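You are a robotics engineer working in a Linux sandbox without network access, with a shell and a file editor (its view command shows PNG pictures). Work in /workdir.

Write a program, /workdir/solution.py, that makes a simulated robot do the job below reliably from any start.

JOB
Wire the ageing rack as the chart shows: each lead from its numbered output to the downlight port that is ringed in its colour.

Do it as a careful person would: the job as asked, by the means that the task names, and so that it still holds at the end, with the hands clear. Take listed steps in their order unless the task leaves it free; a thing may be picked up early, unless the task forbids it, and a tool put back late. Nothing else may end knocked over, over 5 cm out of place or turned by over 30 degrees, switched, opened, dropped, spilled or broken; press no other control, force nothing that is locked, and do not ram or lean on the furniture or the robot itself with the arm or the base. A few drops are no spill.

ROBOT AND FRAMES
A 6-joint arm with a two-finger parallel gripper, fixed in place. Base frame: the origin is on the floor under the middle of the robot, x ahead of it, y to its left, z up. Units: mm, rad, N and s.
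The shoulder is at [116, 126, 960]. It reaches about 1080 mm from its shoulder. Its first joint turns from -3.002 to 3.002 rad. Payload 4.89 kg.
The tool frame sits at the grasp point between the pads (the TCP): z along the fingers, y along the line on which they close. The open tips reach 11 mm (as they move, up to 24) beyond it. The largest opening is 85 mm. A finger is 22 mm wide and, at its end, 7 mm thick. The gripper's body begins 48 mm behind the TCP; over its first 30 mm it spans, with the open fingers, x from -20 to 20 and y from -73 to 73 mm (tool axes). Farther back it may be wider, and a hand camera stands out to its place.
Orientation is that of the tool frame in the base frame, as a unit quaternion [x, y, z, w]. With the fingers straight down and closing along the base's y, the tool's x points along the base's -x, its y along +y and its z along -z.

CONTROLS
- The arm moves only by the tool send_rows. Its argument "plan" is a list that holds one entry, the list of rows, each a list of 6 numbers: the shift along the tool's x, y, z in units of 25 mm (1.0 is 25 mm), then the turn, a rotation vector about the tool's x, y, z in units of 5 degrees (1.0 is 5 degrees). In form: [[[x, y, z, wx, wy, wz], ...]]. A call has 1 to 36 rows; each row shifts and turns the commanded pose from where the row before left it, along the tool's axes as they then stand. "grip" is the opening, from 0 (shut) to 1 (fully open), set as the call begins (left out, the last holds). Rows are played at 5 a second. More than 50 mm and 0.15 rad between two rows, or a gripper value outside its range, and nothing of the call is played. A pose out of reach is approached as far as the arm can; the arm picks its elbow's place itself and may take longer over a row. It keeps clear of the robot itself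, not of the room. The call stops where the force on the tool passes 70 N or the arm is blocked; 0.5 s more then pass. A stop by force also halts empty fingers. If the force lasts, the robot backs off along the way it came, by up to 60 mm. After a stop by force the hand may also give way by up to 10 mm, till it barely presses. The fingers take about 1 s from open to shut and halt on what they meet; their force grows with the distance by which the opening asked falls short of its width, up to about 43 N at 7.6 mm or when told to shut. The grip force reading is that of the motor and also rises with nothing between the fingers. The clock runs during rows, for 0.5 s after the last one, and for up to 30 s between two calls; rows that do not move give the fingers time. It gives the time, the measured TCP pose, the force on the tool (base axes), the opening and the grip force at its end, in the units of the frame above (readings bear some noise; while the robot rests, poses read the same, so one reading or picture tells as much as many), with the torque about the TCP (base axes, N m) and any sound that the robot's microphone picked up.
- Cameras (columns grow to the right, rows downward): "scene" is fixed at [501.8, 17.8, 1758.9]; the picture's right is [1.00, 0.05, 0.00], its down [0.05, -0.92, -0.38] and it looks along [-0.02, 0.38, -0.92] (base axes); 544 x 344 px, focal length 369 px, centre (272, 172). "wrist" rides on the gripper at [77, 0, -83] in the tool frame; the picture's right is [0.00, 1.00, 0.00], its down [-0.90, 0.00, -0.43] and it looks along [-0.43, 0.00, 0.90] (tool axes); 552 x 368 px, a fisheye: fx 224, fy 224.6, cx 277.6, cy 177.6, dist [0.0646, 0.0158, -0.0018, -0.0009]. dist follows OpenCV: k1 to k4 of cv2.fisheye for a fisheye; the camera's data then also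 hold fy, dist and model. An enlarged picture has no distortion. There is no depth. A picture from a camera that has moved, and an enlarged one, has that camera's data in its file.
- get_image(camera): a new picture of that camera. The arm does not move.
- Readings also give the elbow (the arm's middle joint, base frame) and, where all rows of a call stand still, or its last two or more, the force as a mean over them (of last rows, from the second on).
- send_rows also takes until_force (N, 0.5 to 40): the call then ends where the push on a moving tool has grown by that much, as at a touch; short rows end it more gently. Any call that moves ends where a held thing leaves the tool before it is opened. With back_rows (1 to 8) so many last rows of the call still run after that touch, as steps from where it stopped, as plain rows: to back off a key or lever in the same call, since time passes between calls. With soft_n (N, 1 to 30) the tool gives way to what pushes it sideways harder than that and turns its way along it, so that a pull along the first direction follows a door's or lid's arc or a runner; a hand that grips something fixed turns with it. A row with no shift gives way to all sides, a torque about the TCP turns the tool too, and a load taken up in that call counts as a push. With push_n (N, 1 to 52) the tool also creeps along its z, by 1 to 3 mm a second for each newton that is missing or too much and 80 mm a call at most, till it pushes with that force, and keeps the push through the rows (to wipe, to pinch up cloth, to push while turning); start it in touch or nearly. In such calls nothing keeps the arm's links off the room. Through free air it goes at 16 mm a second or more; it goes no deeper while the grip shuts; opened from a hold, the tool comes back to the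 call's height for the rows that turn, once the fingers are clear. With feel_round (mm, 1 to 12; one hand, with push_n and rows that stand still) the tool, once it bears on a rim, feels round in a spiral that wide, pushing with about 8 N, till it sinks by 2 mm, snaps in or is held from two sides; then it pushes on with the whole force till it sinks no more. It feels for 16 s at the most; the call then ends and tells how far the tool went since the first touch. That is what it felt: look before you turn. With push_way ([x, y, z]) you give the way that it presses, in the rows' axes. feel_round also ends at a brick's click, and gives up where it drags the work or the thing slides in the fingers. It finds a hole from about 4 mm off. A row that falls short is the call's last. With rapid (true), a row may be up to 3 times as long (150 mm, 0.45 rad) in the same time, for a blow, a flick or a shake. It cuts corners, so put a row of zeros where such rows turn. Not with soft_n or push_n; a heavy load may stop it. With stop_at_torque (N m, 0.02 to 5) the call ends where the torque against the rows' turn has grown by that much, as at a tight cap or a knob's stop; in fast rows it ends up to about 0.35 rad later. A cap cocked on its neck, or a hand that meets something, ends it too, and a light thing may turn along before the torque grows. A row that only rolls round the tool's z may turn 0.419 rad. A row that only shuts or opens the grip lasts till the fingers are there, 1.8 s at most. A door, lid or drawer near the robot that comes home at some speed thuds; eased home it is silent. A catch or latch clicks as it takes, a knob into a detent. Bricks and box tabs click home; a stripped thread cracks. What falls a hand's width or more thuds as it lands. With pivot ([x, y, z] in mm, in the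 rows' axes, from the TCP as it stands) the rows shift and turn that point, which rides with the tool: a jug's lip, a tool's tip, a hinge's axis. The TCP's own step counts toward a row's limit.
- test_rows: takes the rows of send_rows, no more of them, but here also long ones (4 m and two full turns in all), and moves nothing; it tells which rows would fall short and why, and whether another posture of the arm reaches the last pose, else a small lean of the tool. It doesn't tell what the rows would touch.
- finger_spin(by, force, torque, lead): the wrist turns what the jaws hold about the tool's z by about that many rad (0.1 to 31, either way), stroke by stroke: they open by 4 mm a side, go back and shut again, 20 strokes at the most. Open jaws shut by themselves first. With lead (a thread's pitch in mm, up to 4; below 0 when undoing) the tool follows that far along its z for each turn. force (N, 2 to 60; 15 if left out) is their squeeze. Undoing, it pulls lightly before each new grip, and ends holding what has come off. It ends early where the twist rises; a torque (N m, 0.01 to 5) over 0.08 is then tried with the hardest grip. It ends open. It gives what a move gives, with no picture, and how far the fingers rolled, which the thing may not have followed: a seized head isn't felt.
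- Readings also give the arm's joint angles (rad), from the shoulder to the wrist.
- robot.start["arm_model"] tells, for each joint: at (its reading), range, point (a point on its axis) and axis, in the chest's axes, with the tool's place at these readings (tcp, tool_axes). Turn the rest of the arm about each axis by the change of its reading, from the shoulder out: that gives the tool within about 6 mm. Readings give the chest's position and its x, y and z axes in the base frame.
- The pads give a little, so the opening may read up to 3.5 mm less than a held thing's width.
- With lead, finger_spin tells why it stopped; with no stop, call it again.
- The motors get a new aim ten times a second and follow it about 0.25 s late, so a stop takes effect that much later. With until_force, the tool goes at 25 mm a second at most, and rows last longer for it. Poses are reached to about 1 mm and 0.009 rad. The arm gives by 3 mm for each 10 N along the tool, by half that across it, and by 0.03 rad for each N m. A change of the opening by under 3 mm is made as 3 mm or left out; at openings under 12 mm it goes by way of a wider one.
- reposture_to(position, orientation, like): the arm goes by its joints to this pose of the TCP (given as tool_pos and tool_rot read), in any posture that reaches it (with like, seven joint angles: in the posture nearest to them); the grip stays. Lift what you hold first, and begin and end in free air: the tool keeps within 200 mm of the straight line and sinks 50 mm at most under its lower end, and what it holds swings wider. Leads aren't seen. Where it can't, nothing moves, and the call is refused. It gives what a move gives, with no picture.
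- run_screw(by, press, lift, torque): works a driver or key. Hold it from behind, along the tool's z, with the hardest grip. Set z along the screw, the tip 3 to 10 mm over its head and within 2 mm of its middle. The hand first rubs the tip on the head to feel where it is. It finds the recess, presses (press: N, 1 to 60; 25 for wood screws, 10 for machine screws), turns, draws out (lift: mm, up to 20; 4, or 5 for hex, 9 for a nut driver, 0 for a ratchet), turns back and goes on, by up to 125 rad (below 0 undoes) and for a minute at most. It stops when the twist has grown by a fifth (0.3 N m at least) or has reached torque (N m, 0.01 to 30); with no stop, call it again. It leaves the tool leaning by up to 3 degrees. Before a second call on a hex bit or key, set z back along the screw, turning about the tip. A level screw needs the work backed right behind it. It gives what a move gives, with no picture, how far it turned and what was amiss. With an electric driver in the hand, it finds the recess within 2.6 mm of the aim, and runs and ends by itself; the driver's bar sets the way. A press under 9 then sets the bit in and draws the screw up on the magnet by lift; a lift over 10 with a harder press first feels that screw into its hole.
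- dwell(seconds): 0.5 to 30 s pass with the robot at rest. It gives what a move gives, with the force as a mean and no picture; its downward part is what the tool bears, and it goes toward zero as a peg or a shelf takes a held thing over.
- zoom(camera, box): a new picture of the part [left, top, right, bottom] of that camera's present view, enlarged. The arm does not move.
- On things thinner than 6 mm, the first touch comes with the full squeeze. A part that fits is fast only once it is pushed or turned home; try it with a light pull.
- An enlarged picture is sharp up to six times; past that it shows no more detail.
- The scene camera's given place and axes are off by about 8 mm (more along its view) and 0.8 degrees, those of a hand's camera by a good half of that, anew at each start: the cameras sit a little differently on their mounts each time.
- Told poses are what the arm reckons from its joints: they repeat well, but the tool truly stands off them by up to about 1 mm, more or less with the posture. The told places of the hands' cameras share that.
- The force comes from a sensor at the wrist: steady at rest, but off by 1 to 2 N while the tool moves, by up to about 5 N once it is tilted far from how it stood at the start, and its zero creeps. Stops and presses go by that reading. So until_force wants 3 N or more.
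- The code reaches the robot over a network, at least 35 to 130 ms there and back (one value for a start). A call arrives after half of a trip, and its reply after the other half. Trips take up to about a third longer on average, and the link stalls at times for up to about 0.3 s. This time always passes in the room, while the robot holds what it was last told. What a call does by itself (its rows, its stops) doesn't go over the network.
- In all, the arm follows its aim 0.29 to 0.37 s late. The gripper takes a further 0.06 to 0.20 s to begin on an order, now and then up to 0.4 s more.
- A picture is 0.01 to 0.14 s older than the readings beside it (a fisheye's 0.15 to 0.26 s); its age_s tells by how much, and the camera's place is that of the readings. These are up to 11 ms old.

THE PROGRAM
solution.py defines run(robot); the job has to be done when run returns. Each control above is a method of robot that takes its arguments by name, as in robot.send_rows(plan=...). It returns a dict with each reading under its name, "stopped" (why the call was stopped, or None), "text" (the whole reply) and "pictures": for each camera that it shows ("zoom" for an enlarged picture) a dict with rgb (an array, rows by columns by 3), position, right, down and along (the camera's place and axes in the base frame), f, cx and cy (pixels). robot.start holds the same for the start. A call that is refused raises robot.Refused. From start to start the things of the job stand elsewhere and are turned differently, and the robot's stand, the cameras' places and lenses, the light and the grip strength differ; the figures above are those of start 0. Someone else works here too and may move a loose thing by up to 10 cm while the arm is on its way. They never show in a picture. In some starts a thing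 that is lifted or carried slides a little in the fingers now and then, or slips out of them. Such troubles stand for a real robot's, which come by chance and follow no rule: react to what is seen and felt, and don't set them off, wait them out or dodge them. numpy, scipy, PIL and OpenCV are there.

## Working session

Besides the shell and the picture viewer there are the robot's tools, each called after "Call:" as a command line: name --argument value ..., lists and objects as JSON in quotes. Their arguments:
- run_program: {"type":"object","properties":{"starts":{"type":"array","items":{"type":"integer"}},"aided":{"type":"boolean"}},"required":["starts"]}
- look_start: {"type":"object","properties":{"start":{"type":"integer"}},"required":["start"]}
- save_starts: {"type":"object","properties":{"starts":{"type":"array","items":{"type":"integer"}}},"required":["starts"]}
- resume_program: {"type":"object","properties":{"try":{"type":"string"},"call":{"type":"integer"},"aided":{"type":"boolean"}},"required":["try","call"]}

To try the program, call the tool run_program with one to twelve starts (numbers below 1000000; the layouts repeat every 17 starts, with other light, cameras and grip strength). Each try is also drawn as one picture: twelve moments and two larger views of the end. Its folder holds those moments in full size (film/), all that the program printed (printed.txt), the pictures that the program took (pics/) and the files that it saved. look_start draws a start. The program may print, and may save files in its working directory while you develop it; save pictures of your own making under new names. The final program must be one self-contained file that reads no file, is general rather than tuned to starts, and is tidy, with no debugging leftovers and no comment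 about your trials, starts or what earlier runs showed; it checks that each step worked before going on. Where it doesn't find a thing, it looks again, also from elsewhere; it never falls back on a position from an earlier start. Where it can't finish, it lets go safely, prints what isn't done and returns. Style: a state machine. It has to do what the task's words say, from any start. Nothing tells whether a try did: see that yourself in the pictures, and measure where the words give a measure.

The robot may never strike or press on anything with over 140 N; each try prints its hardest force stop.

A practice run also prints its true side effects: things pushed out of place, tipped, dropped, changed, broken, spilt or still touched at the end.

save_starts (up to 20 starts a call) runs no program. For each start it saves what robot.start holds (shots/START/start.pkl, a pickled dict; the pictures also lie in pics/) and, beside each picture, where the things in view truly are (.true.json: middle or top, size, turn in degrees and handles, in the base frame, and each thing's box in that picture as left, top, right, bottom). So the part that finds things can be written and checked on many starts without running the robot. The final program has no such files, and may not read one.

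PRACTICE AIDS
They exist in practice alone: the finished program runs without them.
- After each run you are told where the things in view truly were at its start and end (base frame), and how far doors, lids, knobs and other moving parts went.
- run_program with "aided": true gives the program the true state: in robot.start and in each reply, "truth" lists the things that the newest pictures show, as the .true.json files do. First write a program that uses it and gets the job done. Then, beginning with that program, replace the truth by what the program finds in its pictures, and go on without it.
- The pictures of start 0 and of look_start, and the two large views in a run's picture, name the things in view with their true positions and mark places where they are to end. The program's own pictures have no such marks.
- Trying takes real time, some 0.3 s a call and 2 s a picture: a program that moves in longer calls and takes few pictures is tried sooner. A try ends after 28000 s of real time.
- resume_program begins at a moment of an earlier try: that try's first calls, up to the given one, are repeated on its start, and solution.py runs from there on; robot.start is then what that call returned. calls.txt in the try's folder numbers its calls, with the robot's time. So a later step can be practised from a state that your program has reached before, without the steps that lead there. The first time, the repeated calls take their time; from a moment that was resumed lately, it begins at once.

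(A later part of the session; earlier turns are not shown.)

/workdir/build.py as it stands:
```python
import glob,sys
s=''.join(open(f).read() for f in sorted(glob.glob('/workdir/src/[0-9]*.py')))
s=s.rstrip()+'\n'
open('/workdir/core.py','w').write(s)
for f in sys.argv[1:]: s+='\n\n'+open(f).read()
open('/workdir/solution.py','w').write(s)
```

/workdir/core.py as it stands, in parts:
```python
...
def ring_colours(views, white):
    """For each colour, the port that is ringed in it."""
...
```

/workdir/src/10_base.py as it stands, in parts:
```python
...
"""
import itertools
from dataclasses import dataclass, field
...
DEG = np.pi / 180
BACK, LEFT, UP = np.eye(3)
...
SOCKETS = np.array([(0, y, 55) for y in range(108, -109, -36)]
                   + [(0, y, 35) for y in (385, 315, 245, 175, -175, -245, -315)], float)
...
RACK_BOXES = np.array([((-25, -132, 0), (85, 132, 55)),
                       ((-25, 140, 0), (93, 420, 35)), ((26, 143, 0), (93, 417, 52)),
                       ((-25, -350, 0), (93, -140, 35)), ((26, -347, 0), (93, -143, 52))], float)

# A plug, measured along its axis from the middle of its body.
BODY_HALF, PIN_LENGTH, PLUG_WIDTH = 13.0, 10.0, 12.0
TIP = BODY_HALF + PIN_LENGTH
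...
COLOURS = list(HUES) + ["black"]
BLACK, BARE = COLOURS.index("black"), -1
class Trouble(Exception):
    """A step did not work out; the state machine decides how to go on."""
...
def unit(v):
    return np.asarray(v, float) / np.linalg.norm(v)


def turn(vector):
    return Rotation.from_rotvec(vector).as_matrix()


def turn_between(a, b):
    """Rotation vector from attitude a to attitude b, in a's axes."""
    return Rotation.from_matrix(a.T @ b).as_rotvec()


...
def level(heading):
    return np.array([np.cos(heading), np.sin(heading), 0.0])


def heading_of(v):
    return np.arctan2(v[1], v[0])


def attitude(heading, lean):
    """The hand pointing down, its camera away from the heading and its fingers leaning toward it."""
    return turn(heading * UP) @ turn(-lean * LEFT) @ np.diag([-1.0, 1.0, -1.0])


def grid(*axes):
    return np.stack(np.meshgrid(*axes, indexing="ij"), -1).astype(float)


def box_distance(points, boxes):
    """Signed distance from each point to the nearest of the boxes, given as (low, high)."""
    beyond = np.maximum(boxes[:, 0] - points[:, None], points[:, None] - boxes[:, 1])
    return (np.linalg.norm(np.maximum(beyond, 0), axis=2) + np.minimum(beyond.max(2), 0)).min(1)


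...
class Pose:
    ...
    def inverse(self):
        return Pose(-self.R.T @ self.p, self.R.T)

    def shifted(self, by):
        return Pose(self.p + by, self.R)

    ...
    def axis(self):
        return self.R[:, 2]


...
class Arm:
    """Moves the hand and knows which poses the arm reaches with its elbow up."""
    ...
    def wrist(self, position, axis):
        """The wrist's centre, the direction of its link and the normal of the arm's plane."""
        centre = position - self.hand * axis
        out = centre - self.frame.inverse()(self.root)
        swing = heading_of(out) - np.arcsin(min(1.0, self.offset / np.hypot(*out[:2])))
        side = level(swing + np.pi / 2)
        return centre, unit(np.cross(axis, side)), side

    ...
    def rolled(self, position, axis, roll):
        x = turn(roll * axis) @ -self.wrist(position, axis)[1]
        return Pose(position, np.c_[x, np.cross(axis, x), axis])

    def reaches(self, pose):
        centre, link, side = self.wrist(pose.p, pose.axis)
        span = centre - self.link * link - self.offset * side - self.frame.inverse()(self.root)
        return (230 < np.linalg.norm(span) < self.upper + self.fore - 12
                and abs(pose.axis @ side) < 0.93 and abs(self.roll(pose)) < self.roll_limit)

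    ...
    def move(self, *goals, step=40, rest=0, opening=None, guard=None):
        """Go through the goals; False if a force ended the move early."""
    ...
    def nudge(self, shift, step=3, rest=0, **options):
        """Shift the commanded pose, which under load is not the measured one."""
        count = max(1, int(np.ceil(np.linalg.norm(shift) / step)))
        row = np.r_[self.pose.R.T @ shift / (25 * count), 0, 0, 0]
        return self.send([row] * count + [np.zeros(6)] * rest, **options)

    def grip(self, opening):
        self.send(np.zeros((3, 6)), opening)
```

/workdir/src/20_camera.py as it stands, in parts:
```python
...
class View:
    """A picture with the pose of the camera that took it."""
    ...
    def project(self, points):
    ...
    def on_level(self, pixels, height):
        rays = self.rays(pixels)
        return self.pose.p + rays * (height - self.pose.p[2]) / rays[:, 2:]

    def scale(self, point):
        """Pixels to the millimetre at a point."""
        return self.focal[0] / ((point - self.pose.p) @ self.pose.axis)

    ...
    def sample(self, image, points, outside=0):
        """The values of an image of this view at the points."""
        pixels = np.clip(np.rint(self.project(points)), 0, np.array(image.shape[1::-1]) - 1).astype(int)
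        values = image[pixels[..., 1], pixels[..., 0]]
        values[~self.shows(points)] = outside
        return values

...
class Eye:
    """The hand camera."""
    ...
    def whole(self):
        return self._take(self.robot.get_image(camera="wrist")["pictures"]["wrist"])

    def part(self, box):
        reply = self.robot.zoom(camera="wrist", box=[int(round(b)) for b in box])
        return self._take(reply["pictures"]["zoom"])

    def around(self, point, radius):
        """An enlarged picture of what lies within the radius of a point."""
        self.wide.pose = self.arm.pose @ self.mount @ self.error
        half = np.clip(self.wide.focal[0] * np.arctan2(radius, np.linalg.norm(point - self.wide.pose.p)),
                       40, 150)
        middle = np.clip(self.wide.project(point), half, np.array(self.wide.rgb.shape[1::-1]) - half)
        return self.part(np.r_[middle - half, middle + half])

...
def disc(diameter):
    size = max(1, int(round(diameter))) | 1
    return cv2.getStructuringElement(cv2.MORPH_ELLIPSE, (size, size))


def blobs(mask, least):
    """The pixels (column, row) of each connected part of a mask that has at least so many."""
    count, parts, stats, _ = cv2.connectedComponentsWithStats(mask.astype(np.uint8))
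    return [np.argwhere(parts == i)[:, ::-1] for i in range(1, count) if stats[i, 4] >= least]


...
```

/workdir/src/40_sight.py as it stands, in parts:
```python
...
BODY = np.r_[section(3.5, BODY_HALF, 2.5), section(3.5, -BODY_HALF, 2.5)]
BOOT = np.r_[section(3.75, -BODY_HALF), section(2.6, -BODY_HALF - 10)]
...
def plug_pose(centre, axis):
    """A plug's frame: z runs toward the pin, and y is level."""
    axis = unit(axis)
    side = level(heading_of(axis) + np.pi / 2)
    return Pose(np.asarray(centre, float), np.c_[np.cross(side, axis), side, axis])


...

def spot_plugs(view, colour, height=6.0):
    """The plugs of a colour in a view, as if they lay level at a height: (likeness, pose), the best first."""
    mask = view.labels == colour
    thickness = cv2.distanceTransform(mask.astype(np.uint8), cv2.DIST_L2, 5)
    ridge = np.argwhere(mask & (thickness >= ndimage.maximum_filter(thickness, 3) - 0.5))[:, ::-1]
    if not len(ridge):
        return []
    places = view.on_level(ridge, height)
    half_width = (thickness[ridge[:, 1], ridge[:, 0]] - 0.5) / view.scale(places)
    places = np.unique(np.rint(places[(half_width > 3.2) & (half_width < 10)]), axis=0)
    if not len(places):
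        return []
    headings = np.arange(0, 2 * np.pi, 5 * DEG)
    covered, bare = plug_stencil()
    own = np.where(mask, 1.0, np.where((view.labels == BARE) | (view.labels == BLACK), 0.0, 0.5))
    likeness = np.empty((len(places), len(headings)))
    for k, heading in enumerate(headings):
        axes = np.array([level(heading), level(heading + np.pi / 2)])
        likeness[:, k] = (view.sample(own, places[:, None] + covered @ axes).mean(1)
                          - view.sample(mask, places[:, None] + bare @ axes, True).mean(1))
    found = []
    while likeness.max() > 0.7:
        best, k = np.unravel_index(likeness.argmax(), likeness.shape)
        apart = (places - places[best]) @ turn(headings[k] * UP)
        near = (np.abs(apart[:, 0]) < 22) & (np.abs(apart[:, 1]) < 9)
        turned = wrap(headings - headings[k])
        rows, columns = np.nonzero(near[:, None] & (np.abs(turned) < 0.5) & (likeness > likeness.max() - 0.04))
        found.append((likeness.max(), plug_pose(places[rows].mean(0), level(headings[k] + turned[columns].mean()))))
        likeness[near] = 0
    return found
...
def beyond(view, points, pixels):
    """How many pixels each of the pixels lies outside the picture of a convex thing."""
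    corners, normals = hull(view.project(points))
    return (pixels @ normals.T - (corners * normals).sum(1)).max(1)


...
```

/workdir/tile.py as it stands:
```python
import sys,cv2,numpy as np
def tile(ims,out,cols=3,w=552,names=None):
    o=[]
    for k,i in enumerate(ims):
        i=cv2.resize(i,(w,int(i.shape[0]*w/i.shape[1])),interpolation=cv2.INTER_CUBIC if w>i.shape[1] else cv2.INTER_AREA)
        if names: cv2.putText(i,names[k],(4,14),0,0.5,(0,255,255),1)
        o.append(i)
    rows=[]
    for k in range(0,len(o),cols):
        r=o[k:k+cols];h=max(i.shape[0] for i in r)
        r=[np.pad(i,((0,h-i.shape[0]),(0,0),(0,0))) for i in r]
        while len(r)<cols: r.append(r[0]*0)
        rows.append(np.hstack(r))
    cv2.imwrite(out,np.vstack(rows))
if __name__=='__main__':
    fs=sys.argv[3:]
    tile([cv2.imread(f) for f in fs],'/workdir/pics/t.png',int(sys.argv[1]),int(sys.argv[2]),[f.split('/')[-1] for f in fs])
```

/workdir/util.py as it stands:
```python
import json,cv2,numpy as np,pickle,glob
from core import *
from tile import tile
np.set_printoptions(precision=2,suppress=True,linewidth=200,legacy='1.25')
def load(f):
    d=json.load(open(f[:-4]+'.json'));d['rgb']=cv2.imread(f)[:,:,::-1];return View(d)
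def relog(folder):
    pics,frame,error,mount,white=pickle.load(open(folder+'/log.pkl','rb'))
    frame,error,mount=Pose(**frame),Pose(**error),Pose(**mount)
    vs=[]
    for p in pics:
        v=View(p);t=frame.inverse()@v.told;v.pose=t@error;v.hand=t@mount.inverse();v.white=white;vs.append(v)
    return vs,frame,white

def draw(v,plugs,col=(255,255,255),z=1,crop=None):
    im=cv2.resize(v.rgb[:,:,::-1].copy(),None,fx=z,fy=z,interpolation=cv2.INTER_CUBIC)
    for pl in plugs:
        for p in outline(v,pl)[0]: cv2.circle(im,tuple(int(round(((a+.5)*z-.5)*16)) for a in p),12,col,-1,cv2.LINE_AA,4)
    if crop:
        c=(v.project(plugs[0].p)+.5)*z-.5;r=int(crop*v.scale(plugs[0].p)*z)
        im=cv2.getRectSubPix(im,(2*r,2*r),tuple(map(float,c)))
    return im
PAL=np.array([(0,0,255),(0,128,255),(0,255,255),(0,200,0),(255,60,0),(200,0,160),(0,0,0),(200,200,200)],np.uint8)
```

```bash
cd /workdir && python - <<'EOF'
s=open('/workdir/src/40_sight.py').read()
s=s.replace('''def spot_plugs(view, colour, height=6.0):
    """The plugs of a colour in a view, as if they lay level at a height: (likeness, pose), the best first."""''','''def spot_plugs(view, colour, least=0.7):
    """What looks like a plug of this colour lying on the bench: (likeness, pose), the best first."""''')
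s=s.replace("view.on_level(ridge, height)","view.on_level(ridge, PLUG_WIDTH / 2)").replace("likeness.max() > 0.7","likeness.max() > least")
s+='''def cross_sight(views, points):
    """The point nearest to the lines from each view's camera through its point."""
    rays = [unit(point - view.pose.p) for view, point in zip(views, points)]
    across = [np.eye(3) - np.outer(ray, ray) for ray in rays]
    return np.linalg.solve(sum(across), sum(a @ view.pose.p for a, view in zip(across, views)))


def on_open_bench(view, points):
    """Whether the points lie over the bench and are not hidden by the rack."""
    points = np.atleast_2d(points)
    sights = view.pose.p - points
    free = [box_distance(points + sights * height / sights[:, 2:], RACK_BOXES) > 3 for height in (0, 25, 45)]
    return np.all(free, 0) & (points[:, :2] > BENCH[0]).all(1) & (points[:, :2] < BENCH[1]).all(1)


class Survey:
    """What lies on the bench, from a few pictures taken from above."""

    CELL = 2.0

    def __init__(self, views):
        self.views = views
        self.cells = grid(*[np.arange(low, high, self.CELL) for low, high in BENCH.T], [3])[:, :, 0]
        cells = self.cells.reshape(-1, 3)
        nearest = np.argmin([np.abs(cells[:, 1] - view.pose.p[1]) for view in views], 0)
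        labels = np.full(len(cells), BARE)
        for k, view in enumerate(views):
            own = cells[nearest == k]
            labels[nearest == k] = np.where(on_open_bench(view, own), view.sample(view.labels, own, BARE), BARE)
        self.labels = labels.reshape(self.cells.shape[:2])

    def plugs(self, colour):
        """The loose plugs of a colour, the surest first."""
        seen = []
        for view in self.views:
            for likeness, plug in spot_plugs(view, colour):
                if on_open_bench(view, plug.p)[0]:
                    share = fit_plug([view], colour, plug, (3, 3, 3, 0.2, 0.2, 0.3), (2.5, 1.5))[1][0]
                    if likeness + share > (1.5 if colour == BLACK else 1.2):
                        seen.append((likeness + share, plug))
        plugs = []
        for _, plug in sorted(seen, key=lambda item: -item[0]):
            if all(np.linalg.norm(plug.p - other.p) > 11 for other in plugs):
                plugs.append(plug)
        return plugs

    def crossings(self, colour, near):
        """How often other leads lie across this one."""
        view = min(self.views, key=lambda view: abs(view.pose.p[1] - near[1]))
        labels = view.sample(view.labels, grid(np.arange(-390, -30), np.arange(-600, 600), [3])[:, :, 0], BARE)
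        own = (labels == colour).astype(np.uint8)
        bridges = cv2.dilate(own, disc(19)) & cv2.dilate(((labels != BARE) & (own == 0)).astype(np.uint8), disc(5))
        pieces = blobs(own, 25)
        joined = cv2.connectedComponents(own | bridges)[1]
        return len(pieces) - len({joined[piece[0, 1], piece[0, 0]] for piece in pieces})

    def room(self, colour, points):
        """How far each point is from the leads of other colours."""
        free = ((self.labels == BARE) | (self.labels == colour)).astype(np.uint8)
        distance = cv2.distanceTransform(cv2.medianBlur(cv2.erode(free, np.ones((2, 2))), 3), cv2.DIST_L2, 5)
        cells = (np.asarray(points)[..., :2] - BENCH[0]) / self.CELL
        return self.CELL * ndimage.map_coordinates(np.minimum(distance, 500), np.moveaxis(cells, -1, 0), order=1)


'''
open('/workdir/src/40_sight.py','w').write(s)
s=open('/workdir/src/10_base.py').read()
s=s.replace('''
# A plug, measured''','''CHART_BOXES = np.array([((x, -300, 0), (350, 300, z)) for x, z in ((100, 80), (150, 160), (200, 240))], float)
BENCH = np.array([(-334, -590), (90, 590)], float)

# A plug, measured''')
open('/workdir/src/10_base.py','w').write(s)
EOF
cat > src/50_plan.py <<'EOF'
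# ---------------------------------------------------------------- room for the hand

def box_points(low, high, spacing):
    return grid(*[np.linspace(a, b, int((b - a) / spacing) + 2) for a, b in zip(low, high)]).reshape(-1, 3)


FINGER_END, FINGER_HALF, FINGER_THICKNESS, OPENING = 24.3, 11.0, 7.0, 20.0
FINGERS = box_points((-FINGER_HALF, -OPENING / 2 - FINGER_THICKNESS, -12),
                     (FINGER_HALF, OPENING / 2 + FINGER_THICKNESS, FINGER_END), 8)
HAND = np.concatenate([box_points(low, high, 16) for low, high in (
    ((-12, -27, -14), (12, 27, 8)), ((-15, -42, -40), (15, 42, -14)), ((-20, -66, -90), (20, 66, -40)),
    ((-38, -38, -190), (38, 38, -78)), ((68, -18, -116), (102, 18, -80)), ((-65, -20, -115), (-35, 20, -70)))])
WRIST_RADIUS = 62.0
GOOD_SLANTS = np.array([52, 55, 58, 49, 61]) * DEG


def slant_of(held):
    """The angle between the fingers and the plug that they hold."""
    return np.arctan2(-held.axis[0], held.axis[2])


def squared_up(held):
    """A plug's pose in the hand once the shut fingers have centred it."""
    return Pose(held.p * (1, 0, 1), turn(-slant_of(held) * LEFT))


def working_hold(slant, depth):
    """The plug in the hand, with the fingers' ends so deep past its axis and short of its front face."""
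    rotation = turn(-slant * LEFT)
    near, far = np.array([(FINGER_HALF, 0, FINGER_END), (-FINGER_HALF, 0, FINGER_END)]) @ rotation
    return Pose(rotation @ (near[0] - depth, 0, far[2] - BODY_HALF + 3.5), rotation)


def upright(held, tip, heading):
    """The hand that stands its plug upright with the pin's tip at a place; it lies toward the heading."""
    rotation = attitude(heading, -slant_of(held))
    return Pose(tip - rotation @ held(TIP * UP), rotation)


def in_the_way(views, plug, hand):
    """How much of the room that the fingers sweep beside a plug holds a lead, in all of the views."""
    side = np.arange(8, OPENING / 2 + FINGER_THICKNESS + 1.5, 1.5)
    points = hand(grid(np.linspace(-12, 12, 13), np.r_[-side, side], FINGER_END - np.arange(0, 13, 2)).reshape(-1, 3))
    taken, seen = np.ones(len(points), bool), np.zeros(len(points), bool)
    for view in views:
        pixels, margin = view.project(points), 1.2 * view.scale(plug.p)
        shown = np.all([beyond(view, plug(part), pixels) > margin for part in (BODY, BOOT)], axis=0)
        taken &= ~shown | (view.sample(view.labels, points, BARE) != BARE)
        seen |= shown
    return int((taken & seen).sum())


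class Planner:
    """Picks poses that the arm reaches without touching the bench, the rack, the chart or a seated plug."""

    def __init__(self, arm, filled):
        self.arm, self.filled = arm, filled

    def boxes(self):
        seated = [(SOCKETS[s] + (-7, -7, 0), SOCKETS[s] + (7, 7, 45)) for s in self.filled]
        return np.concatenate([RACK_BOXES, CHART_BOXES, np.reshape(seated, (-1, 2, 3))])

    def clearance(self, pose):
        """The least room round the hand and the wrist; the fingers alone may come near the bench."""
        boxes, hand = self.boxes(), pose(HAND)
        centre, link, side = self.arm.wrist(pose.p, pose.axis)
        joints = centre - np.array([0 * link, self.arm.link * link, self.arm.link * link + self.arm.offset * side])
        return min(box_distance(pose(FINGERS), boxes).min(), box_distance(hand, boxes).min(), hand[:, 2].min(),
                   min(box_distance(joints, boxes).min(), joints[:, 2].min()) - WRIST_RADIUS)

    def allows(self, pose):
        above = pose.shifted(60 * UP)
        return all(self.arm.reaches(p) and self.clearance(p) > 1.5 for p in (pose, above))

    def working_grasp(self, plug):
        """The hand that takes a plug so that it can be plugged in; None if there is no room for it."""
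        for slant, swivel in itertools.product(GOOD_SLANTS, np.array([0, 3, -3, 6, -6]) * DEG):
            lying = plug_pose(plug.p, turn(swivel * UP) @ plug.axis)
            for depth in np.arange(6.4, 3.9, -0.2):
                hand = lying @ working_hold(slant, depth).inverse()
                if hand(FINGERS)[:, 2].min() > 0.7:
                    if self.allows(hand) and hand(HAND)[:, 2].min() > 10:
                        return hand
                    break
        return None

    def plain_grasp(self, plug, depth):
        """The upright hand that takes a plug only to move it; None if there is no room for it."""
        hands = [Pose(plug(back * UP) + (FINGER_END - depth) * UP, attitude(heading_of(plug.axis) + flip, 0))
                 for back in (0, -8, 8, -16) for flip in (0, np.pi)]
        return next((hand for hand in hands if abs(self.arm.roll(hand)) < 2 and self.allows(hand)), None)

    def facing(self, held, socket, sense):
        """The most frontal heading to plug in from, with the last joint turned in the given sense."""
        for off in sorted(np.arange(-60, 61, 3) * DEG, key=abs):
            hand = upright(held, SOCKETS[socket] - 5 * UP, np.pi + off)
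            if 0 < sense * self.arm.roll(hand) < self.arm.roll_limit - 0.07 and self.allows(hand):
                return np.pi + off
        return None


EOF
cat > src/60_job.py <<'EOF'
# ---------------------------------------------------------------- the job

HANGING_HEIGHT = 375.0
CHORD, MOST_STRETCH = 225.0, 305.0
TRAVEL_HEIGHT = 190.0


class Job:
    """The state machine: each state is a method that returns the next state."""

    def __init__(self, robot):
        self.robot, self.arm = robot, Arm(robot)
        self.eye = Eye(robot, self.arm)
        self.filled = set()
        self.planner = Planner(self.arm, self.filled)
        self.ports, self.wiring = {}, {}
        self.bench = None
        self.colour = self.socket = self.plug = self.held = self.heading = None
        self.close_ups = []
        self.failures, self.shifts = Counter(), Counter()

    def run(self):
        state = self.find_rack
        while state:
            try:
                state = state()
            except (Trouble, self.robot.Refused) as trouble:
                print(f"{state.__name__}: {trouble}")
                state = self.after_trouble(state)

    def after_trouble(self, state):
        self.failures[self.colour] += 1
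        if sum(self.failures.values()) > 12:
            return None
        return self.recover if self.wiring else self.find_rack

    def open_sockets(self, colour):
        return [socket for socket in self.wiring[colour] if socket not in self.filled]

    # ------------------------------------------------------------ moves

    def go(self, *goals, **options):
        if not self.arm.move(*goals, **options):
            raise Trouble(f"a move ended early ({self.arm.reading['stopped']})")

    def rise(self, height=TRAVEL_HEIGHT, **options):
        pose = self.arm.pose
        if pose.p[2] < height - 5:
            self.go(pose.shifted((height - pose.p[2]) * UP), **options)

    def travel(self, goal, **options):
        self.rise()
        self.go(goal.shifted(max(0, TRAVEL_HEIGHT - goal.p[2]) * UP), goal, **options)

    # ------------------------------------------------------------ states: getting to know the rack

    def find_rack(self):
        self.arm.frame = Pose()
        self.arm.frame = find_rack(View(self.robot.get_image(camera="scene")["pictures"]["scene"]))
        self.eye.go((-70, 0, 400))
        self.arm.frame = self.arm.frame @ find_rack(self.eye.whole())
        return self.calibrate

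    def calibrate(self):
        views = []
        for camera, heading, lean, along, radius in (
                ((-70, 250, 290), 10, 0, 280, 135), ((-30, 70, 220), -70, 0, 0, 125), ((-110, 0, 200), 0, 25, 0, 125),
                ((-30, -70, 220), 70, 0, 0, 125), ((-70, -230, 270), -10, 0, -245, 110)):
            self.eye.go(camera, heading * DEG, lean * DEG)
            views.append(self.eye.around(np.array([-20, along, 45]), radius))
        calibrate(self.eye, views, 16)
        if calibrate(self.eye, views, 3) > 1.0:
            raise Trouble("the sockets do not fit the rack")
        top = grid([-14, 12], range(-120, 121, 4), [SOCKETS[0, 2]]).reshape(-1, 3)
        white = np.median(views[2].sample(views[2].rgb, top), 0)
        self.eye.white = white / white.mean()
        self.ports = ring_colours(views, self.eye.white)
        return self.read_chart

    def read_chart(self):
        self.eye.go((-60, 0, 340), 0, 38 * DEG)
        outputs = read_chart(self.eye.around(np.array([230, 0, 110]), 220), self.eye.white)
        self.wiring = {colour: (output, self.ports[colour]) for colour, output in outputs.items()}
        return self.survey

    # ------------------------------------------------------------ states: finding and taking a plug

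    def survey(self):
        if len(self.filled) == len(SOCKETS):
            return self.inspect
        self.rise()
        views = []
        for y in np.array([300, 0, -300]) * (1 if self.arm.pose.p[1] > 0 else -1):
            self.eye.go((-210, y, 400), opening=85)
            views.append(self.eye.part([150, 20, 405, 220]))
        self.bench = Survey(views)
        return self.choose

    def choose(self):
        options = []
        for colour, ends in self.wiring.items():
            count = len(self.open_sockets(colour))
            for plug in self.bench.plugs(colour)[:count] if count else ():
                span = np.linalg.norm(SOCKETS[ends[0]] - SOCKETS[ends[1]])
                room = self.bench.room(colour, plug(grid([0], [0], [-12, -4, 4])[0, 0])).min()
                cost = (span / 100 + 2 * min(self.bench.crossings(colour, plug.p), 1) + 10 * count
                        + 2 * (room < 20) - min(room, 40) / 100 + 2 * (self.planner.working_grasp(plug) is None)
                        + self.failures[colour])
                options.append((cost, colour, plug))
        if not options:
            raise Trouble("no loose plug was seen")
        _, self.colour, self.plug = min(options, key=lambda option: option[0])
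        return self.locate

    def locate(self):
        self.close_ups, sighted = [], []
        for side in (75, -75):
            self.eye.go(self.plug(side * LEFT) + 260 * UP, 0, -10 * DEG, opening=85)
            view = self.eye.around(self.plug.p, 56)
            plugs = [plug for _, plug in spot_plugs(view, self.colour, 0.6) if np.linalg.norm(plug.p - self.plug.p) < 30]
            if not plugs:
                raise Trouble("the plug is not where it was")
            self.close_ups.append(view)
            sighted.append(min(plugs, key=lambda plug: np.linalg.norm(plug.p - self.plug.p)))
        front, rear = (cross_sight(self.close_ups, [plug(end * UP) for plug in sighted]) for end in (13, -13))
        self.plug, shares = fit_plug(self.close_ups, self.colour, plug_pose((front + rear) / 2, front - rear),
                                     (4, 4, 4, 0.3, 0.3, 0.5))
        if min(shares) < 0.45:
            raise Trouble("the plug's outline was not made out")
        hand = self.planner.working_grasp(self.plug)
        if hand is None or (in_the_way(self.close_ups, self.plug, hand) > 6 and self.shifts[self.colour] < 3):
            return self.shift
        return self.pick

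    def close_on_plug(self, hand):
        self.go(hand.shifted(12 * UP), step=12)
        if not self.arm.move(hand, step=2.5, guard=6):
            self.arm.nudge(1.5 * UP)
        self.arm.grip(0)
        self.held = squared_up(self.arm.pose.inverse() @ self.plug)

    def shift(self):
        self.shifts[self.colour] += 1
        hand = self.planner.plain_grasp(self.plug, 4.5)
        if hand is None or in_the_way(self.close_ups, self.plug, hand) > 6:
            hand = self.planner.plain_grasp(self.plug, 1.0)
        if hand is None:
            raise Trouble("there is no room to take the plug")
        goal = self.better_place(hand)
        self.travel(hand.shifted(30 * UP), opening=OPENING)
        self.close_on_plug(hand)
        if self.arm.width < 5:
            raise Trouble("the fingers shut on nothing")
        self.go(hand.shifted(70 * UP), step=15)
        self.go(goal.shifted(70 * UP), goal.shifted(10 * UP), step=15)
        self.arm.move(goal, step=2.5, guard=5)
        self.arm.grip(OPENING)
        self.held = None
        return self.survey

    def better_place(self, hand):
        """Where the hand lays the plug down so that it can be taken well."""
        seated = [SOCKETS[s] for s in self.wiring[self.colour] if s in self.filled]
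        places = grid(np.arange(-250, -79, 10), np.arange(-500, 501, 10), [PLUG_WIDTH / 2 + 0.5]).reshape(-1, 3)
        cost = np.linalg.norm(places - self.plug.p, axis=1) - 8 * np.minimum(self.bench.room(self.colour, places), 45)
        for place in places[np.argsort(cost)]:
            if seated and not 150 < np.linalg.norm(place - seated[0]) < 270:
                continue
            anchor = seated[0] if seated else self.plug(-150 * UP)
            for heading in (heading_of(self.plug.axis), heading_of(place - anchor)):
                swivel = turn((heading - heading_of(self.plug.axis)) * UP)
                goal = Pose(place + swivel @ (hand.p - self.plug.p), swivel @ hand.R)
                if self.planner.allows(goal) and self.planner.working_grasp(plug_pose(place, level(heading))):
                    return goal
        raise Trouble("there is no better place for the plug")

    def pick(self):
        self.travel(self.planner.working_grasp(self.plug).shifted(35 * UP), opening=OPENING, rest=2)
        view = self.eye.around(self.plug.p, 30)
        self.plug, shares = fit_plug(self.close_ups + [view], self.colour, self.plug, (3, 3, 3, 0.2, 0.2, 0.5), (2, 1))
        hand = self.planner.working_grasp(self.plug)
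        if shares[-1] < 0.3 or hand is None:
            raise Trouble("the plug is not where it was")
        self.close_on_plug(hand)
        if not 10.5 < self.arm.width < 14.5:
            raise Trouble("the fingers did not shut on the plug alone")
        self.go(self.arm.pose.shifted(90 * UP), step=15, rest=2)
        self.look_at_hold()
        return self.carry_first if len(self.open_sockets(self.colour)) == 2 else self.carry_second

    def look_at_hold(self):
        """Measure how the plug sits in the fingers."""
        if self.arm.width < 10.5:
            raise Trouble("the plug has slipped out")
        view = self.eye.around(self.arm.pose(self.held.p), 28)
        roll = Pose(R=turn(np.pi / 4 * UP * (self.arm.width > 13)))
        plug, (share,) = fit_plug([view], self.colour, view.hand @ self.held @ roll, (2, 0.5, 1.5, 0.01, 0.1, 0.15))
        self.held = squared_up(view.hand.inverse() @ plug)

    # ------------------------------------------------------------ states: carrying and plugging in

    def standing(self, tip):
        """The hand with the plug upright at a place, turned as at the socket as far as the wrist allows."""
        hand = upright(self.held, np.asarray(tip, float), self.heading)
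        sense = np.sign(self.arm.roll(upright(self.held, SOCKETS[self.socket], self.heading)))
        roll = min(sense * self.arm.roll(hand) % (2 * np.pi), self.arm.roll_limit)
        return self.arm.rolled(hand.p, hand.axis, sense * roll)

    def carry_first(self):
        """Lift the whole lead, and lay its other plug on a free place on the way to the socket."""
        options = []
        for socket, other in itertools.permutations(self.wiring[self.colour]):
            for sense in (1, -1):
                heading = self.planner.facing(self.held, socket, sense)
                if heading is None:
                    continue
                angles, lengths = grid(np.arange(115, 166, 2.5), CHORD + np.array([-25, 0, 25])).reshape(-1, 2).T
                places = SOCKETS[socket] * (1, 1, 0) + [l * level(sense * a * DEG) for a, l in zip(angles, lengths)]
                worth = (np.minimum(self.bench.room(self.colour, places), 70) - 0.3 * np.abs(angles - 135)
                         - 0.1 * np.abs(lengths - CHORD) + 8 * sense * np.sign(SOCKETS[other, 1] - SOCKETS[socket, 1]))
                options.append((worth.max(), socket, sense, heading, places[worth.argmax()]))
        if not options:
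            raise Trouble("the plug sits badly in the fingers")
        _, self.socket, sense, self.heading, self.place = max(options, key=lambda option: option[0])
        self.rise(220, step=20)
        self.go(self.standing((min(self.plug.p[0], -90), self.plug.p[1], HANGING_HEIGHT)), step=20)
        over = self.place - 40 * sense * LEFT
        self.go(self.standing(over + HANGING_HEIGHT * UP), step=20, rest=5)
        self.go(self.standing(over + (HANGING_HEIGHT - 70) * UP),
                self.standing(SOCKETS[self.socket] + (-65, 0, 45)), step=15, rest=2)
        self.look_at_hold()
        return self.insert

    def carry_second(self):
        """Lift the rest of the lead, and lay its slack behind the sockets on the way."""
        (self.socket,) = self.open_sockets(self.colour)
        sense = np.sign(self.arm.roll(self.arm.pose))
        self.heading = self.planner.facing(self.held, self.socket, sense)
        if self.heading is None:
            raise Trouble("the plug sits badly in the fingers")
        (anchor,) = [SOCKETS[s] for s in self.wiring[self.colour] if s in self.filled]

        def aloft(place):
            spare = MOST_STRETCH ** 2 - np.sum((place - anchor)[:2] ** 2)
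            return self.standing(np.r_[place[:2], anchor[2] + np.sqrt(np.clip(spare, 80 ** 2, 220 ** 2))])

        place = SOCKETS[self.socket]
        self.go(aloft(place - 110 * BACK), step=20, rest=2)
        self.look_at_hold()
        self.go(aloft(place + 60 * BACK), self.standing(place + (60, 0, 70)), self.standing(place + 50 * UP), step=15)
        return self.insert

    def depth(self):
        return SOCKETS[self.socket, 2] - (self.arm.pose @ self.held)(TIP * UP)[2]

    def insert(self):
        place = SOCKETS[self.socket]
        self.go(self.standing(place + (-9, 0, 20)), self.standing(place + (-9, 0, 4)), step=10, rest=2)
        zero = self.arm.force
        if self.arm.nudge(-12 * UP, step=1, until_force=3):
            raise Trouble("the pin did not meet the rack")
        sight = self.held(TIP * UP) - (self.eye.mount @ self.eye.error).p
        self.touch = self.depth()
        self.held = self.held.shifted(-sight * (1, 0, 1) * self.depth() / (sight @ self.held.axis))
        self.arm.nudge(5 * UP)
        self.go(self.standing(place + 1.5 * UP), step=4, rest=2)
        snapped, depth = False, 0
        for _ in range(16):
            self.arm.nudge(-2.5 * UP, step=1.3, rest=1)
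            before, depth, load = depth, self.depth(), (self.arm.force - zero)[2]
            snapped |= "snap" in self.arm.reading["text"]
            if load > 50 or (load > 11 and depth < 1) or (depth > 8 and depth - before < 0.5 and load > 15 and snapped):
                break
        while (self.arm.force - zero)[2] > 3:
            self.arm.nudge((self.arm.force - zero)[2] / 2.4 * UP, rest=1)
        if not (snapped or depth > 9):
            self.arm.nudge(15 * UP)
            raise Trouble("the plug did not go home")
        self.filled.add(self.socket)
        return self.release

    def release(self):
        self.arm.grip(OPENING)
        self.held = None
        pose = self.arm.pose
        self.go(pose.shifted(-25 * pose.axis), pose.shifted(-80 * pose.axis), step=12)
        return self.survey

    def recover(self):
        if self.held is not None and self.arm.width > 3:
            pose = self.arm.pose
            if pose.p[2] > 45:
                self.rise(130)
                hand = self.planner.working_grasp(self.plug) or self.planner.plain_grasp(self.plug, 0)
                self.go(hand.shifted(110 * UP), hand.shifted(20 * UP), step=20)
                self.arm.move(hand.shifted(2 * UP), step=3, guard=5)
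        self.arm.grip(OPENING + 10)
        self.held = None
        return self.survey

    def inspect(self):
        self.rise()
        for y in (280, 0, -245):
            self.eye.go((-200, y, 230), 0, 25 * DEG, opening=85)
            self.eye.around(np.array([0, y, 70]), 150)
        return None


def run(robot):
    Job(robot).run()
EOF
sed -i 's/^import itertools$/import itertools\nfrom collections import Counter/' src/10_base.py
cat > dbg.py <<'EOF'
# ---- development logging
import pickle as _pk, time as _time, traceback as _tb
np.set_printoptions(precision=1,suppress=True,linewidth=200,legacy='1.25')
_J=None
def _log(*a):
    with open('log.txt','a') as f: print(*a,file=f)
class _Robot:
    def __init__(s,r): s.r=r;s.n=0;s.truth=r.start.get('truth');s.start=r.start;s.Refused=r.Refused;s.pics=[]
    def __getattr__(s,k):
        f=getattr(s.r,k)
        def g(**kw):
            o=f(**kw);s.n+=1
            if k in('zoom','get_image'):
                s.truth=o.get('truth')
            elif o['stopped'] or 'heard' in o['text'] or 'short' in o['text']:
                _log('      #',s.n,o['stopped'],[l for l in o['text'].split('\n') if 'heard' in l or 'short' in l])
            return o
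        return g
def _truth(colour,near):
    if not _J.robot.truth: return None
    c=[(_J.arm.frame.inverse()(t['centre']),t.get('tilt')) for t in _J.robot.truth if t['name']==COLOURS[colour]+' plug']
    return min(c,key=lambda p:np.linalg.norm(p[0]-near)) if c else None
_take0=Eye._take
def _take(self,picture):
    v=_take0(self,picture);v.n=_J.robot.n
    cv2.imwrite('v%04d.png'%v.n,v.rgb[:,:,::-1])
    with open('views.pkl','ab') as f: _pk.dump(dict(n=v.n,lens={k:x for k,x in picture.items() if k!='rgb'},pose=v.pose.__dict__,hand=v.hand.__dict__,white=v.white,width=self.arm.width,state=_J.state,colour=_J.colour,held=_J.held and _J.held.__dict__,plug=_J.plug and _J.plug.__dict__,socket=_J.socket,filled=set(_J.filled),truth=[(t['name'],self.arm.frame.inverse()(t['centre']),t.get('tilt')) for t in _J.robot.truth or [] if 'plug' in t['name']]),f)
    return v
Eye._take=_take
_fit0=fit_plug
def fit_plug(views,colour,guess,*a,**k):
    p,sh=_fit0(views,colour,guess,*a,**k)
    if _J.state not in('choose','survey'):
        t=_truth(colour,p.p)
        _log('   fit',[v.n for v in views],p.p,'h%.0f p%.1f'%(heading_of(p.axis)/DEG,np.arcsin(p.axis[2])/DEG),np.round(sh,2).tolist(),'moved',guess.inverse()(p.p),turn_between(guess.R,p.R)/DEG,*(('err',p.inverse()(t[0]),t[1]) if t else ()))
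    return p,sh
_way0=in_the_way
def in_the_way(*a):
    n=_way0(*a)
    if n: _log('   in the way',n)
    return n
def _wrap(name,state):
    f=getattr(Job,name)
    def g(self,*a,**k):
        if state:
            self.state=name
            _log('%s n=%d t=%.0f'%(name,self.robot.n,self.arm.reading['time_s']),*((COLOURS[self.colour],self.socket if name in('insert','push') else '') if self.colour is not None and name not in('survey','choose') else ()))
            with open('states.pkl','ab') as fh: _pk.dump(dict(n=self.robot.n,state=name,frame=self.arm.frame.__dict__,error=self.eye.error.__dict__,mount=self.eye.mount.__dict__,white=self.eye.white,wiring=self.wiring,filled=set(self.filled),colour=self.colour,socket=self.socket,heading=self.heading,held=self.held and self.held.__dict__,plug=self.plug and self.plug.__dict__),fh)
        try: r=f(self,*a,**k)
        except Exception as e:
            if state: _log('!!!',name,repr(e),'n=',self.robot.n,'w',self.arm.width)
            raise
        if name=='look_at_hold': _log('   hold',self.held.p,'%.1f'%(slant_of(self.held)/DEG),'w',self.arm.width)
        if name=='depth': _log('      d %.1f'%r,self.arm.force,((self.arm.pose@self.held)(TIP*UP)-SOCKETS[self.socket])[:2],self.arm.width)
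        if name=='carry_first': _log('   place',getattr(self,'place',None),'heading %.0f'%(self.heading/DEG))
        return r
    g.__name__=name
    setattr(Job,name,g)
for _n in 'find_rack calibrate read_chart survey choose locate shift pick carry_first carry_second insert feel push release recover inspect tug clear_socket finish'.split():
    if hasattr(Job,_n): _wrap(_n,True)
for _n in ('look_at_hold','depth'): _wrap(_n,False)
def run(robot):
    global _J
    t=_time.time();c=_time.process_time()
    _J=Job(_Robot(robot));_J.state=None
    if 'RESUME' in globals():
        d=_pk.loads(RESUME);j=_J
        j.robot.n=d['n'];j.arm.frame=Pose(**d['frame']);j.eye.error=Pose(**d['error']);j.eye.mount=Pose(**d['mount']);j.eye.mounts=[j.eye.mount]*10;j.eye.white=d['white'];j.wiring=d['wiring'];j.filled|=d['filled']
        j.colour,j.socket,j.heading=d['colour'],d['socket'],d['heading'];j.held=d['held'] and Pose(**d['held']);j.plug=d['plug'] and Pose(**d['plug'])
        j.find_rack=getattr(j,d['state'])
    _J.run()
    print('filled',len(_J.filled),'sim %.0f real %.0f cpu %.0f'%(_J.arm.reading['time_s'],_time.time()-t,_time.process_time()-c))
EOF
python build.py dbg.py; cat > t1.py <<'EOF'
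from util import *
import time
class R: pass
for s in (1,4,5,8,10,16):
    vs,frame,white=relog(f'runs/007_start{s}')
    r=R();r.start=pickle.load(open(f'shots/{s}/start.pkl','rb'))
    j=Job(r);j.arm.frame=frame
    t=time.time()
    j.bench=Survey(vs[7:]);t1=time.time()
    j.wiring={0:(0,7),1:(6,12),2:(2,8),3:(5,10),4:(1,9),5:(4,13),6:(3,11)}
    j.choose();t2=time.time()
    print(s,[(COLOURS[c],len(p),j.bench.crossings(c,p[0].p),[j.planner.working_grasp(q) is not None for q in p].count(True)) for c in range(7) for p in [j.bench.plugs(c)]],COLOURS[j.colour],'%.1f %.1f'%(t1-t,t2-t1))
    h=working_hold(52*DEG,5.3)
    print([[None if (f:=j.planner.facing(h,k,sn)) is None else round(f/DEG) for sn in (1,-1)] for k in (7,10,0,3,6,11,13)])
print(h.p,h(TIP*UP))
EOF
python t1.py
```

```text
1 [('red', 2, 0, 2), ('orange', 2, 0, 2), ('yellow', 2, 0, 2), ('green', 2, 0, 2), ('blue', 2, 0, 2), ('purple', 2, 0, 1), ('black', 2, 0, 2)] black 0.5 4.0
[[216, 180], [204, 174], [198, 171], [189, 162], [180, 153], [180, 150], [180, 138]]
4 [('red', 2, 2, 2), ('orange', 2, 0, 2), ('yellow', 2, 0, 2), ('green', 2, 4, 2), ('blue', 2, 0, 2), ('purple', 2, 0, 2), ('black', 2, 0, 2)] black 0.4 3.5
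[[204, 177], [192, 162], [186, 159], [180, 153], [180, 144], [180, 141], [180, 132]]
5 [('red', 2, 0, 2), ('orange', 2, 0, 2), ('yellow', 2, 0, 2), ('green', 2, 1, 2), ('blue', 2, 2, 2), ('purple', 2, 0, 2), ('black', 2, 0, 2)] black 0.4 3.9
[[210, 180], [195, 168], [189, 162], [183, 156], [180, 147], [180, 144], [180, 135]]
8 [('red', 2, 0, 2), ('orange', 2, 1, 2), ('yellow', 2, 0, 2), ('green', 2, 0, 2), ('blue', 2, 1, 2), ('purple', 2, 0, 2), ('black', 2, 0, 2)] black 0.4 2.9
[[213, 180], [201, 174], [198, 168], [189, 162], [183, 156], [180, 150], [180, 141]]
10 [('red', 2, 1, 2), ('orange', 2, 1, 2), ('yellow', 2, 0, 2), ('green', 2, 3, 2), ('blue', 2, 0, 2), ('purple', 2, 0, 1), ('black', 2, 0, 2)] blue 0.4 3.7
[[213, 180], [198, 171], [195, 165], [186, 159], [180, 150], [180, 147], [180, 138]]
16 [('red', 2, 0, 2), ('orange', 2, 0, 2), ('yellow', 2, 0, 2), ('green', 2, 1, 2), ('blue', 2, 0, 2), ('purple', 2, 0, 1), ('black', 2, 0, 2)] orange 0.4 3.6
[[213, 180], [198, 171], [192, 165], [186, 159], [180, 150], [180, 144], [180, 135]]
[ 1.56  0.   24.95] [-16.56   0.    39.11]
```

Call:
run_program --starts '[1,4,8]' --aided true

```text
start 1: the program ran to its end; ended at 1431 s after 816 calls; force stops 0; side effects: ageing black lead b is still touched; picture: runs/008_start1/film.png
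truly, at the start (base frame, mm): red lead middle [552.0, 327.0, 743.0]; red plug middle [674.0, 321.0, 746.0], turned -105.0 degrees; red plug middle [660.0, 271.0, 746.0], turned -105.0 degrees; yellow lead middle [597.0, 473.0, 743.0]; yellow plug middle [718.0, 472.0, 746.0], turned -103.0 degrees; yellow plug middle [706.0, 421.0, 746.0], turned -103.0 degrees; blue lead middle [620.0, 40.0, 743.0]; blue plug middle [727.0, 97.0, 746.0], turned -75.0 degrees; blue plug middle [741.0, 46.0, 746.0], turned -75.0 degrees; green lead middle [631.0, 238.0, 743.0]; green plug middle [755.0, 245.0, 746.0], turned -104.0 degrees; green plug middle [743.0, 195.0, 746.0], turned -104.0 degrees; black lead middle [599.0, -114.0, 743.0]; black plug middle [718.0, -92.0, 746.0], turned -91.0 degrees; black plug middle [717.0, -145.0, 746.0], turned -93.0 degrees; orange lead middle [565.0, -47.0, 744.0]
truly, at the end (base frame, mm): red lead middle [846.0, 323.0, 829.0]; red plug middle [815.0, 188.0, 808.0], turned -98.0 degrees; yellow lead middle [861.0, 256.0, 848.0]; yellow plug middle [815.0, 116.0, 808.0], turned 102.0 degrees; blue lead middle [872.0, 218.0, 818.0]; blue plug middle [815.0, 152.0, 808.0], turned -74.0 degrees; green lead middle [876.0, 136.0, 835.0]; green plug middle [815.0, 8.0, 808.0], turned 93.0 degrees; green plug middle [815.0, 255.0, 788.0], turned 79.0 degrees; black lead middle [839.0, 5.0, 852.0]; black plug middle [815.0, -95.0, 788.0], turned 90.0 degrees; black plug middle [704.0, 34.0, 842.0], turned 91.0 degrees; orange lead middle [852.0, -85.0, 812.0]; orange plug middle [815.0, -165.0, 788.0], turned 91.0 degrees; orange plug middle [815.0, -28.0, 808.0], turned -117.0 degrees; purple lead middle [809.0, -97.0, 828.0]
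locate: the plug is not where it was
locate: the plug is not where it was
locate: the plug is not where it was
locate: the plug is not where it was
locate: the plug's outline was not made out
locate: the plug is not where it was
locate: the plug is not where it was
locate: the plug is not where it was
locate: the plug is not where it was
locate: the plug is not where it was
locate: the plug is not where it was
carry_second: the plug sits badly in the fingers
carry_second: the plug sits badly in the fingers
filled 13 sim 1430 real 1497 cpu 111

start 4: the program ran to its end; ended at 1325 s after 741 calls; force stops 0; side effects: ageing red lead b is still touched; picture: runs/008_start4/film.png
truly, at the start (base frame, mm): red lead middle [432.0, 585.0, 743.0]; red plug middle [499.0, 687.0, 746.0], turned -47.0 degrees; red plug middle [535.0, 650.0, 746.0], turned -46.0 degrees; yellow lead middle [370.0, 545.0, 744.0]; yellow plug middle [369.0, 667.0, 746.0], turned -12.0 degrees; yellow plug middle [420.0, 655.0, 746.0], turned -14.0 degrees; blue lead middle [555.0, 445.0, 745.0]; blue plug middle [662.0, 496.0, 746.0], turned -78.0 degrees; blue plug middle [679.0, 442.0, 746.0], turned -78.0 degrees; green lead middle [584.0, 474.0, 743.0]; green plug middle [593.0, 598.0, 746.0], turned -18.0 degrees; green plug middle [643.0, 577.0, 746.0], turned -15.0 degrees; black lead middle [742.0, 201.0, 743.0]; black plug middle [748.0, 323.0, 746.0], turned -16.0 degrees; black plug middle [798.0, 309.0, 746.0], turned -16.0 degrees; orange lead middle [686.0, 328.0, 743.0]
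truly, at the end (base frame, mm): red lead middle [443.0, 777.0, 791.0]; red plug middle [479.0, 662.0, 837.0], turned -94.0 degrees; yellow lead middle [644.0, 719.0, 845.0]; yellow plug middle [707.0, 588.0, 808.0], turned 139.0 degrees; yellow plug middle [509.0, 785.0, 788.0], turned 126.0 degrees; blue lead middle [666.0, 713.0, 817.0]; blue plug middle [681.0, 613.0, 808.0], turned -104.0 degrees; blue plug middle [559.0, 735.0, 788.0], turned 123.0 degrees; green lead middle [726.0, 641.0, 817.0]; green plug middle [608.0, 686.0, 788.0], turned -116.0 degrees; green plug middle [783.0, 511.0, 808.0], turned 136.0 degrees; black lead middle [742.0, 201.0, 743.0]; black plug middle [748.0, 323.0, 746.0], turned -16.0 degrees; black plug middle [798.0, 309.0, 746.0], turned -16.0 degrees; orange lead middle [888.0, 482.0, 806.0]; orange plug middle [905.0, 389.0, 788.0], turned 135.0 degrees
locate: the plug is not where it was
locate: the plug is not where it was
locate: the plug is not where it was
pick: the plug is not where it was
locate: the plug is not where it was
carry_second: the plug sits badly in the fingers
pick: the plug is not where it was
carry_second: the plug sits badly in the fingers
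carry_second: the plug sits badly in the fingers
carry_second: the plug sits badly in the fingers
carry_second: the plug sits badly in the fingers
carry_second: the plug sits badly in the fingers
carry_second: the plug sits badly in the fingers
filled 9 sim 1324 real 1286 cpu 103

start 8: the program ran to its end; ended at 1009 s after 577 calls; force stops 0; side effects: ageing blue lead a is still touched; picture: runs/008_start8/film.png
truly, at the start (base frame, mm): red lead middle [347.0, 680.0, 743.0]; red plug middle [420.0, 780.0, 746.0], turned -44.0 degrees; red plug middle [447.0, 742.0, 746.0], turned -47.0 degrees; yellow lead middle [172.0, 733.0, 743.0]; yellow plug middle [254.0, 822.0, 746.0], turned -55.0 degrees; yellow plug middle [284.0, 780.0, 746.0], turned -55.0 degrees; blue lead middle [487.0, 516.0, 744.0]; blue plug middle [557.0, 615.0, 746.0], turned -47.0 degrees; blue plug middle [591.0, 578.0, 746.0], turned -51.0 degrees; green lead middle [428.0, 621.0, 744.0]; green plug middle [511.0, 709.0, 746.0], turned 140.0 degrees; green plug middle [531.0, 668.0, 746.0], turned 108.0 degrees; black lead middle [622.0, 328.0, 743.0]; black plug middle [697.0, 416.0, 746.0], turned -43.0 degrees; black plug middle [735.0, 381.0, 746.0], turned -43.0 degrees; orange lead middle [513.0, 457.0, 743.0]
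truly, at the end (base frame, mm): red lead middle [347.0, 680.0, 743.0]; red plug middle [420.0, 780.0, 746.0], turned -44.0 degrees; red plug middle [447.0, 742.0, 746.0], turned -47.0 degrees; yellow lead middle [538.0, 827.0, 844.0]; yellow plug middle [600.0, 694.0, 808.0], turned 150.0 degrees; yellow plug middle [403.0, 891.0, 788.0], turned 135.0 degrees; blue lead middle [542.0, 779.0, 826.0]; blue plug middle [477.0, 653.0, 843.0], turned 147.0 degrees; blue plug middle [453.0, 842.0, 788.0], turned 131.0 degrees; green lead middle [605.0, 739.0, 832.0]; green plug middle [677.0, 617.0, 808.0], turned -38.0 degrees; green plug middle [502.0, 792.0, 789.0], turned -25.0 degrees; black lead middle [622.0, 328.0, 743.0]; black plug middle [697.0, 416.0, 746.0], turned -43.0 degrees; black plug middle [735.0, 381.0, 746.0], turned -43.0 degrees; orange lead middle [794.0, 590.0, 811.0]
locate: the plug is not where it was
locate: the plug is not where it was
pick: the plug is not where it was
locate: the plug is not where it was
carry_second: the plug sits badly in the fingers
carry_second: the plug sits badly in the fingers
carry_second: the plug sits badly in the fingers
carry_second: the plug sits badly in the fingers
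carry_second: the plug sits badly in the fingers
carry_second: the plug sits badly in the fingers
carry_second: the plug sits badly in the fingers
carry_second: the plug sits badly in the fingers
carry_second: the plug sits badly in the fingers
filled 7 sim 1009 real 1029 cpu 75
```

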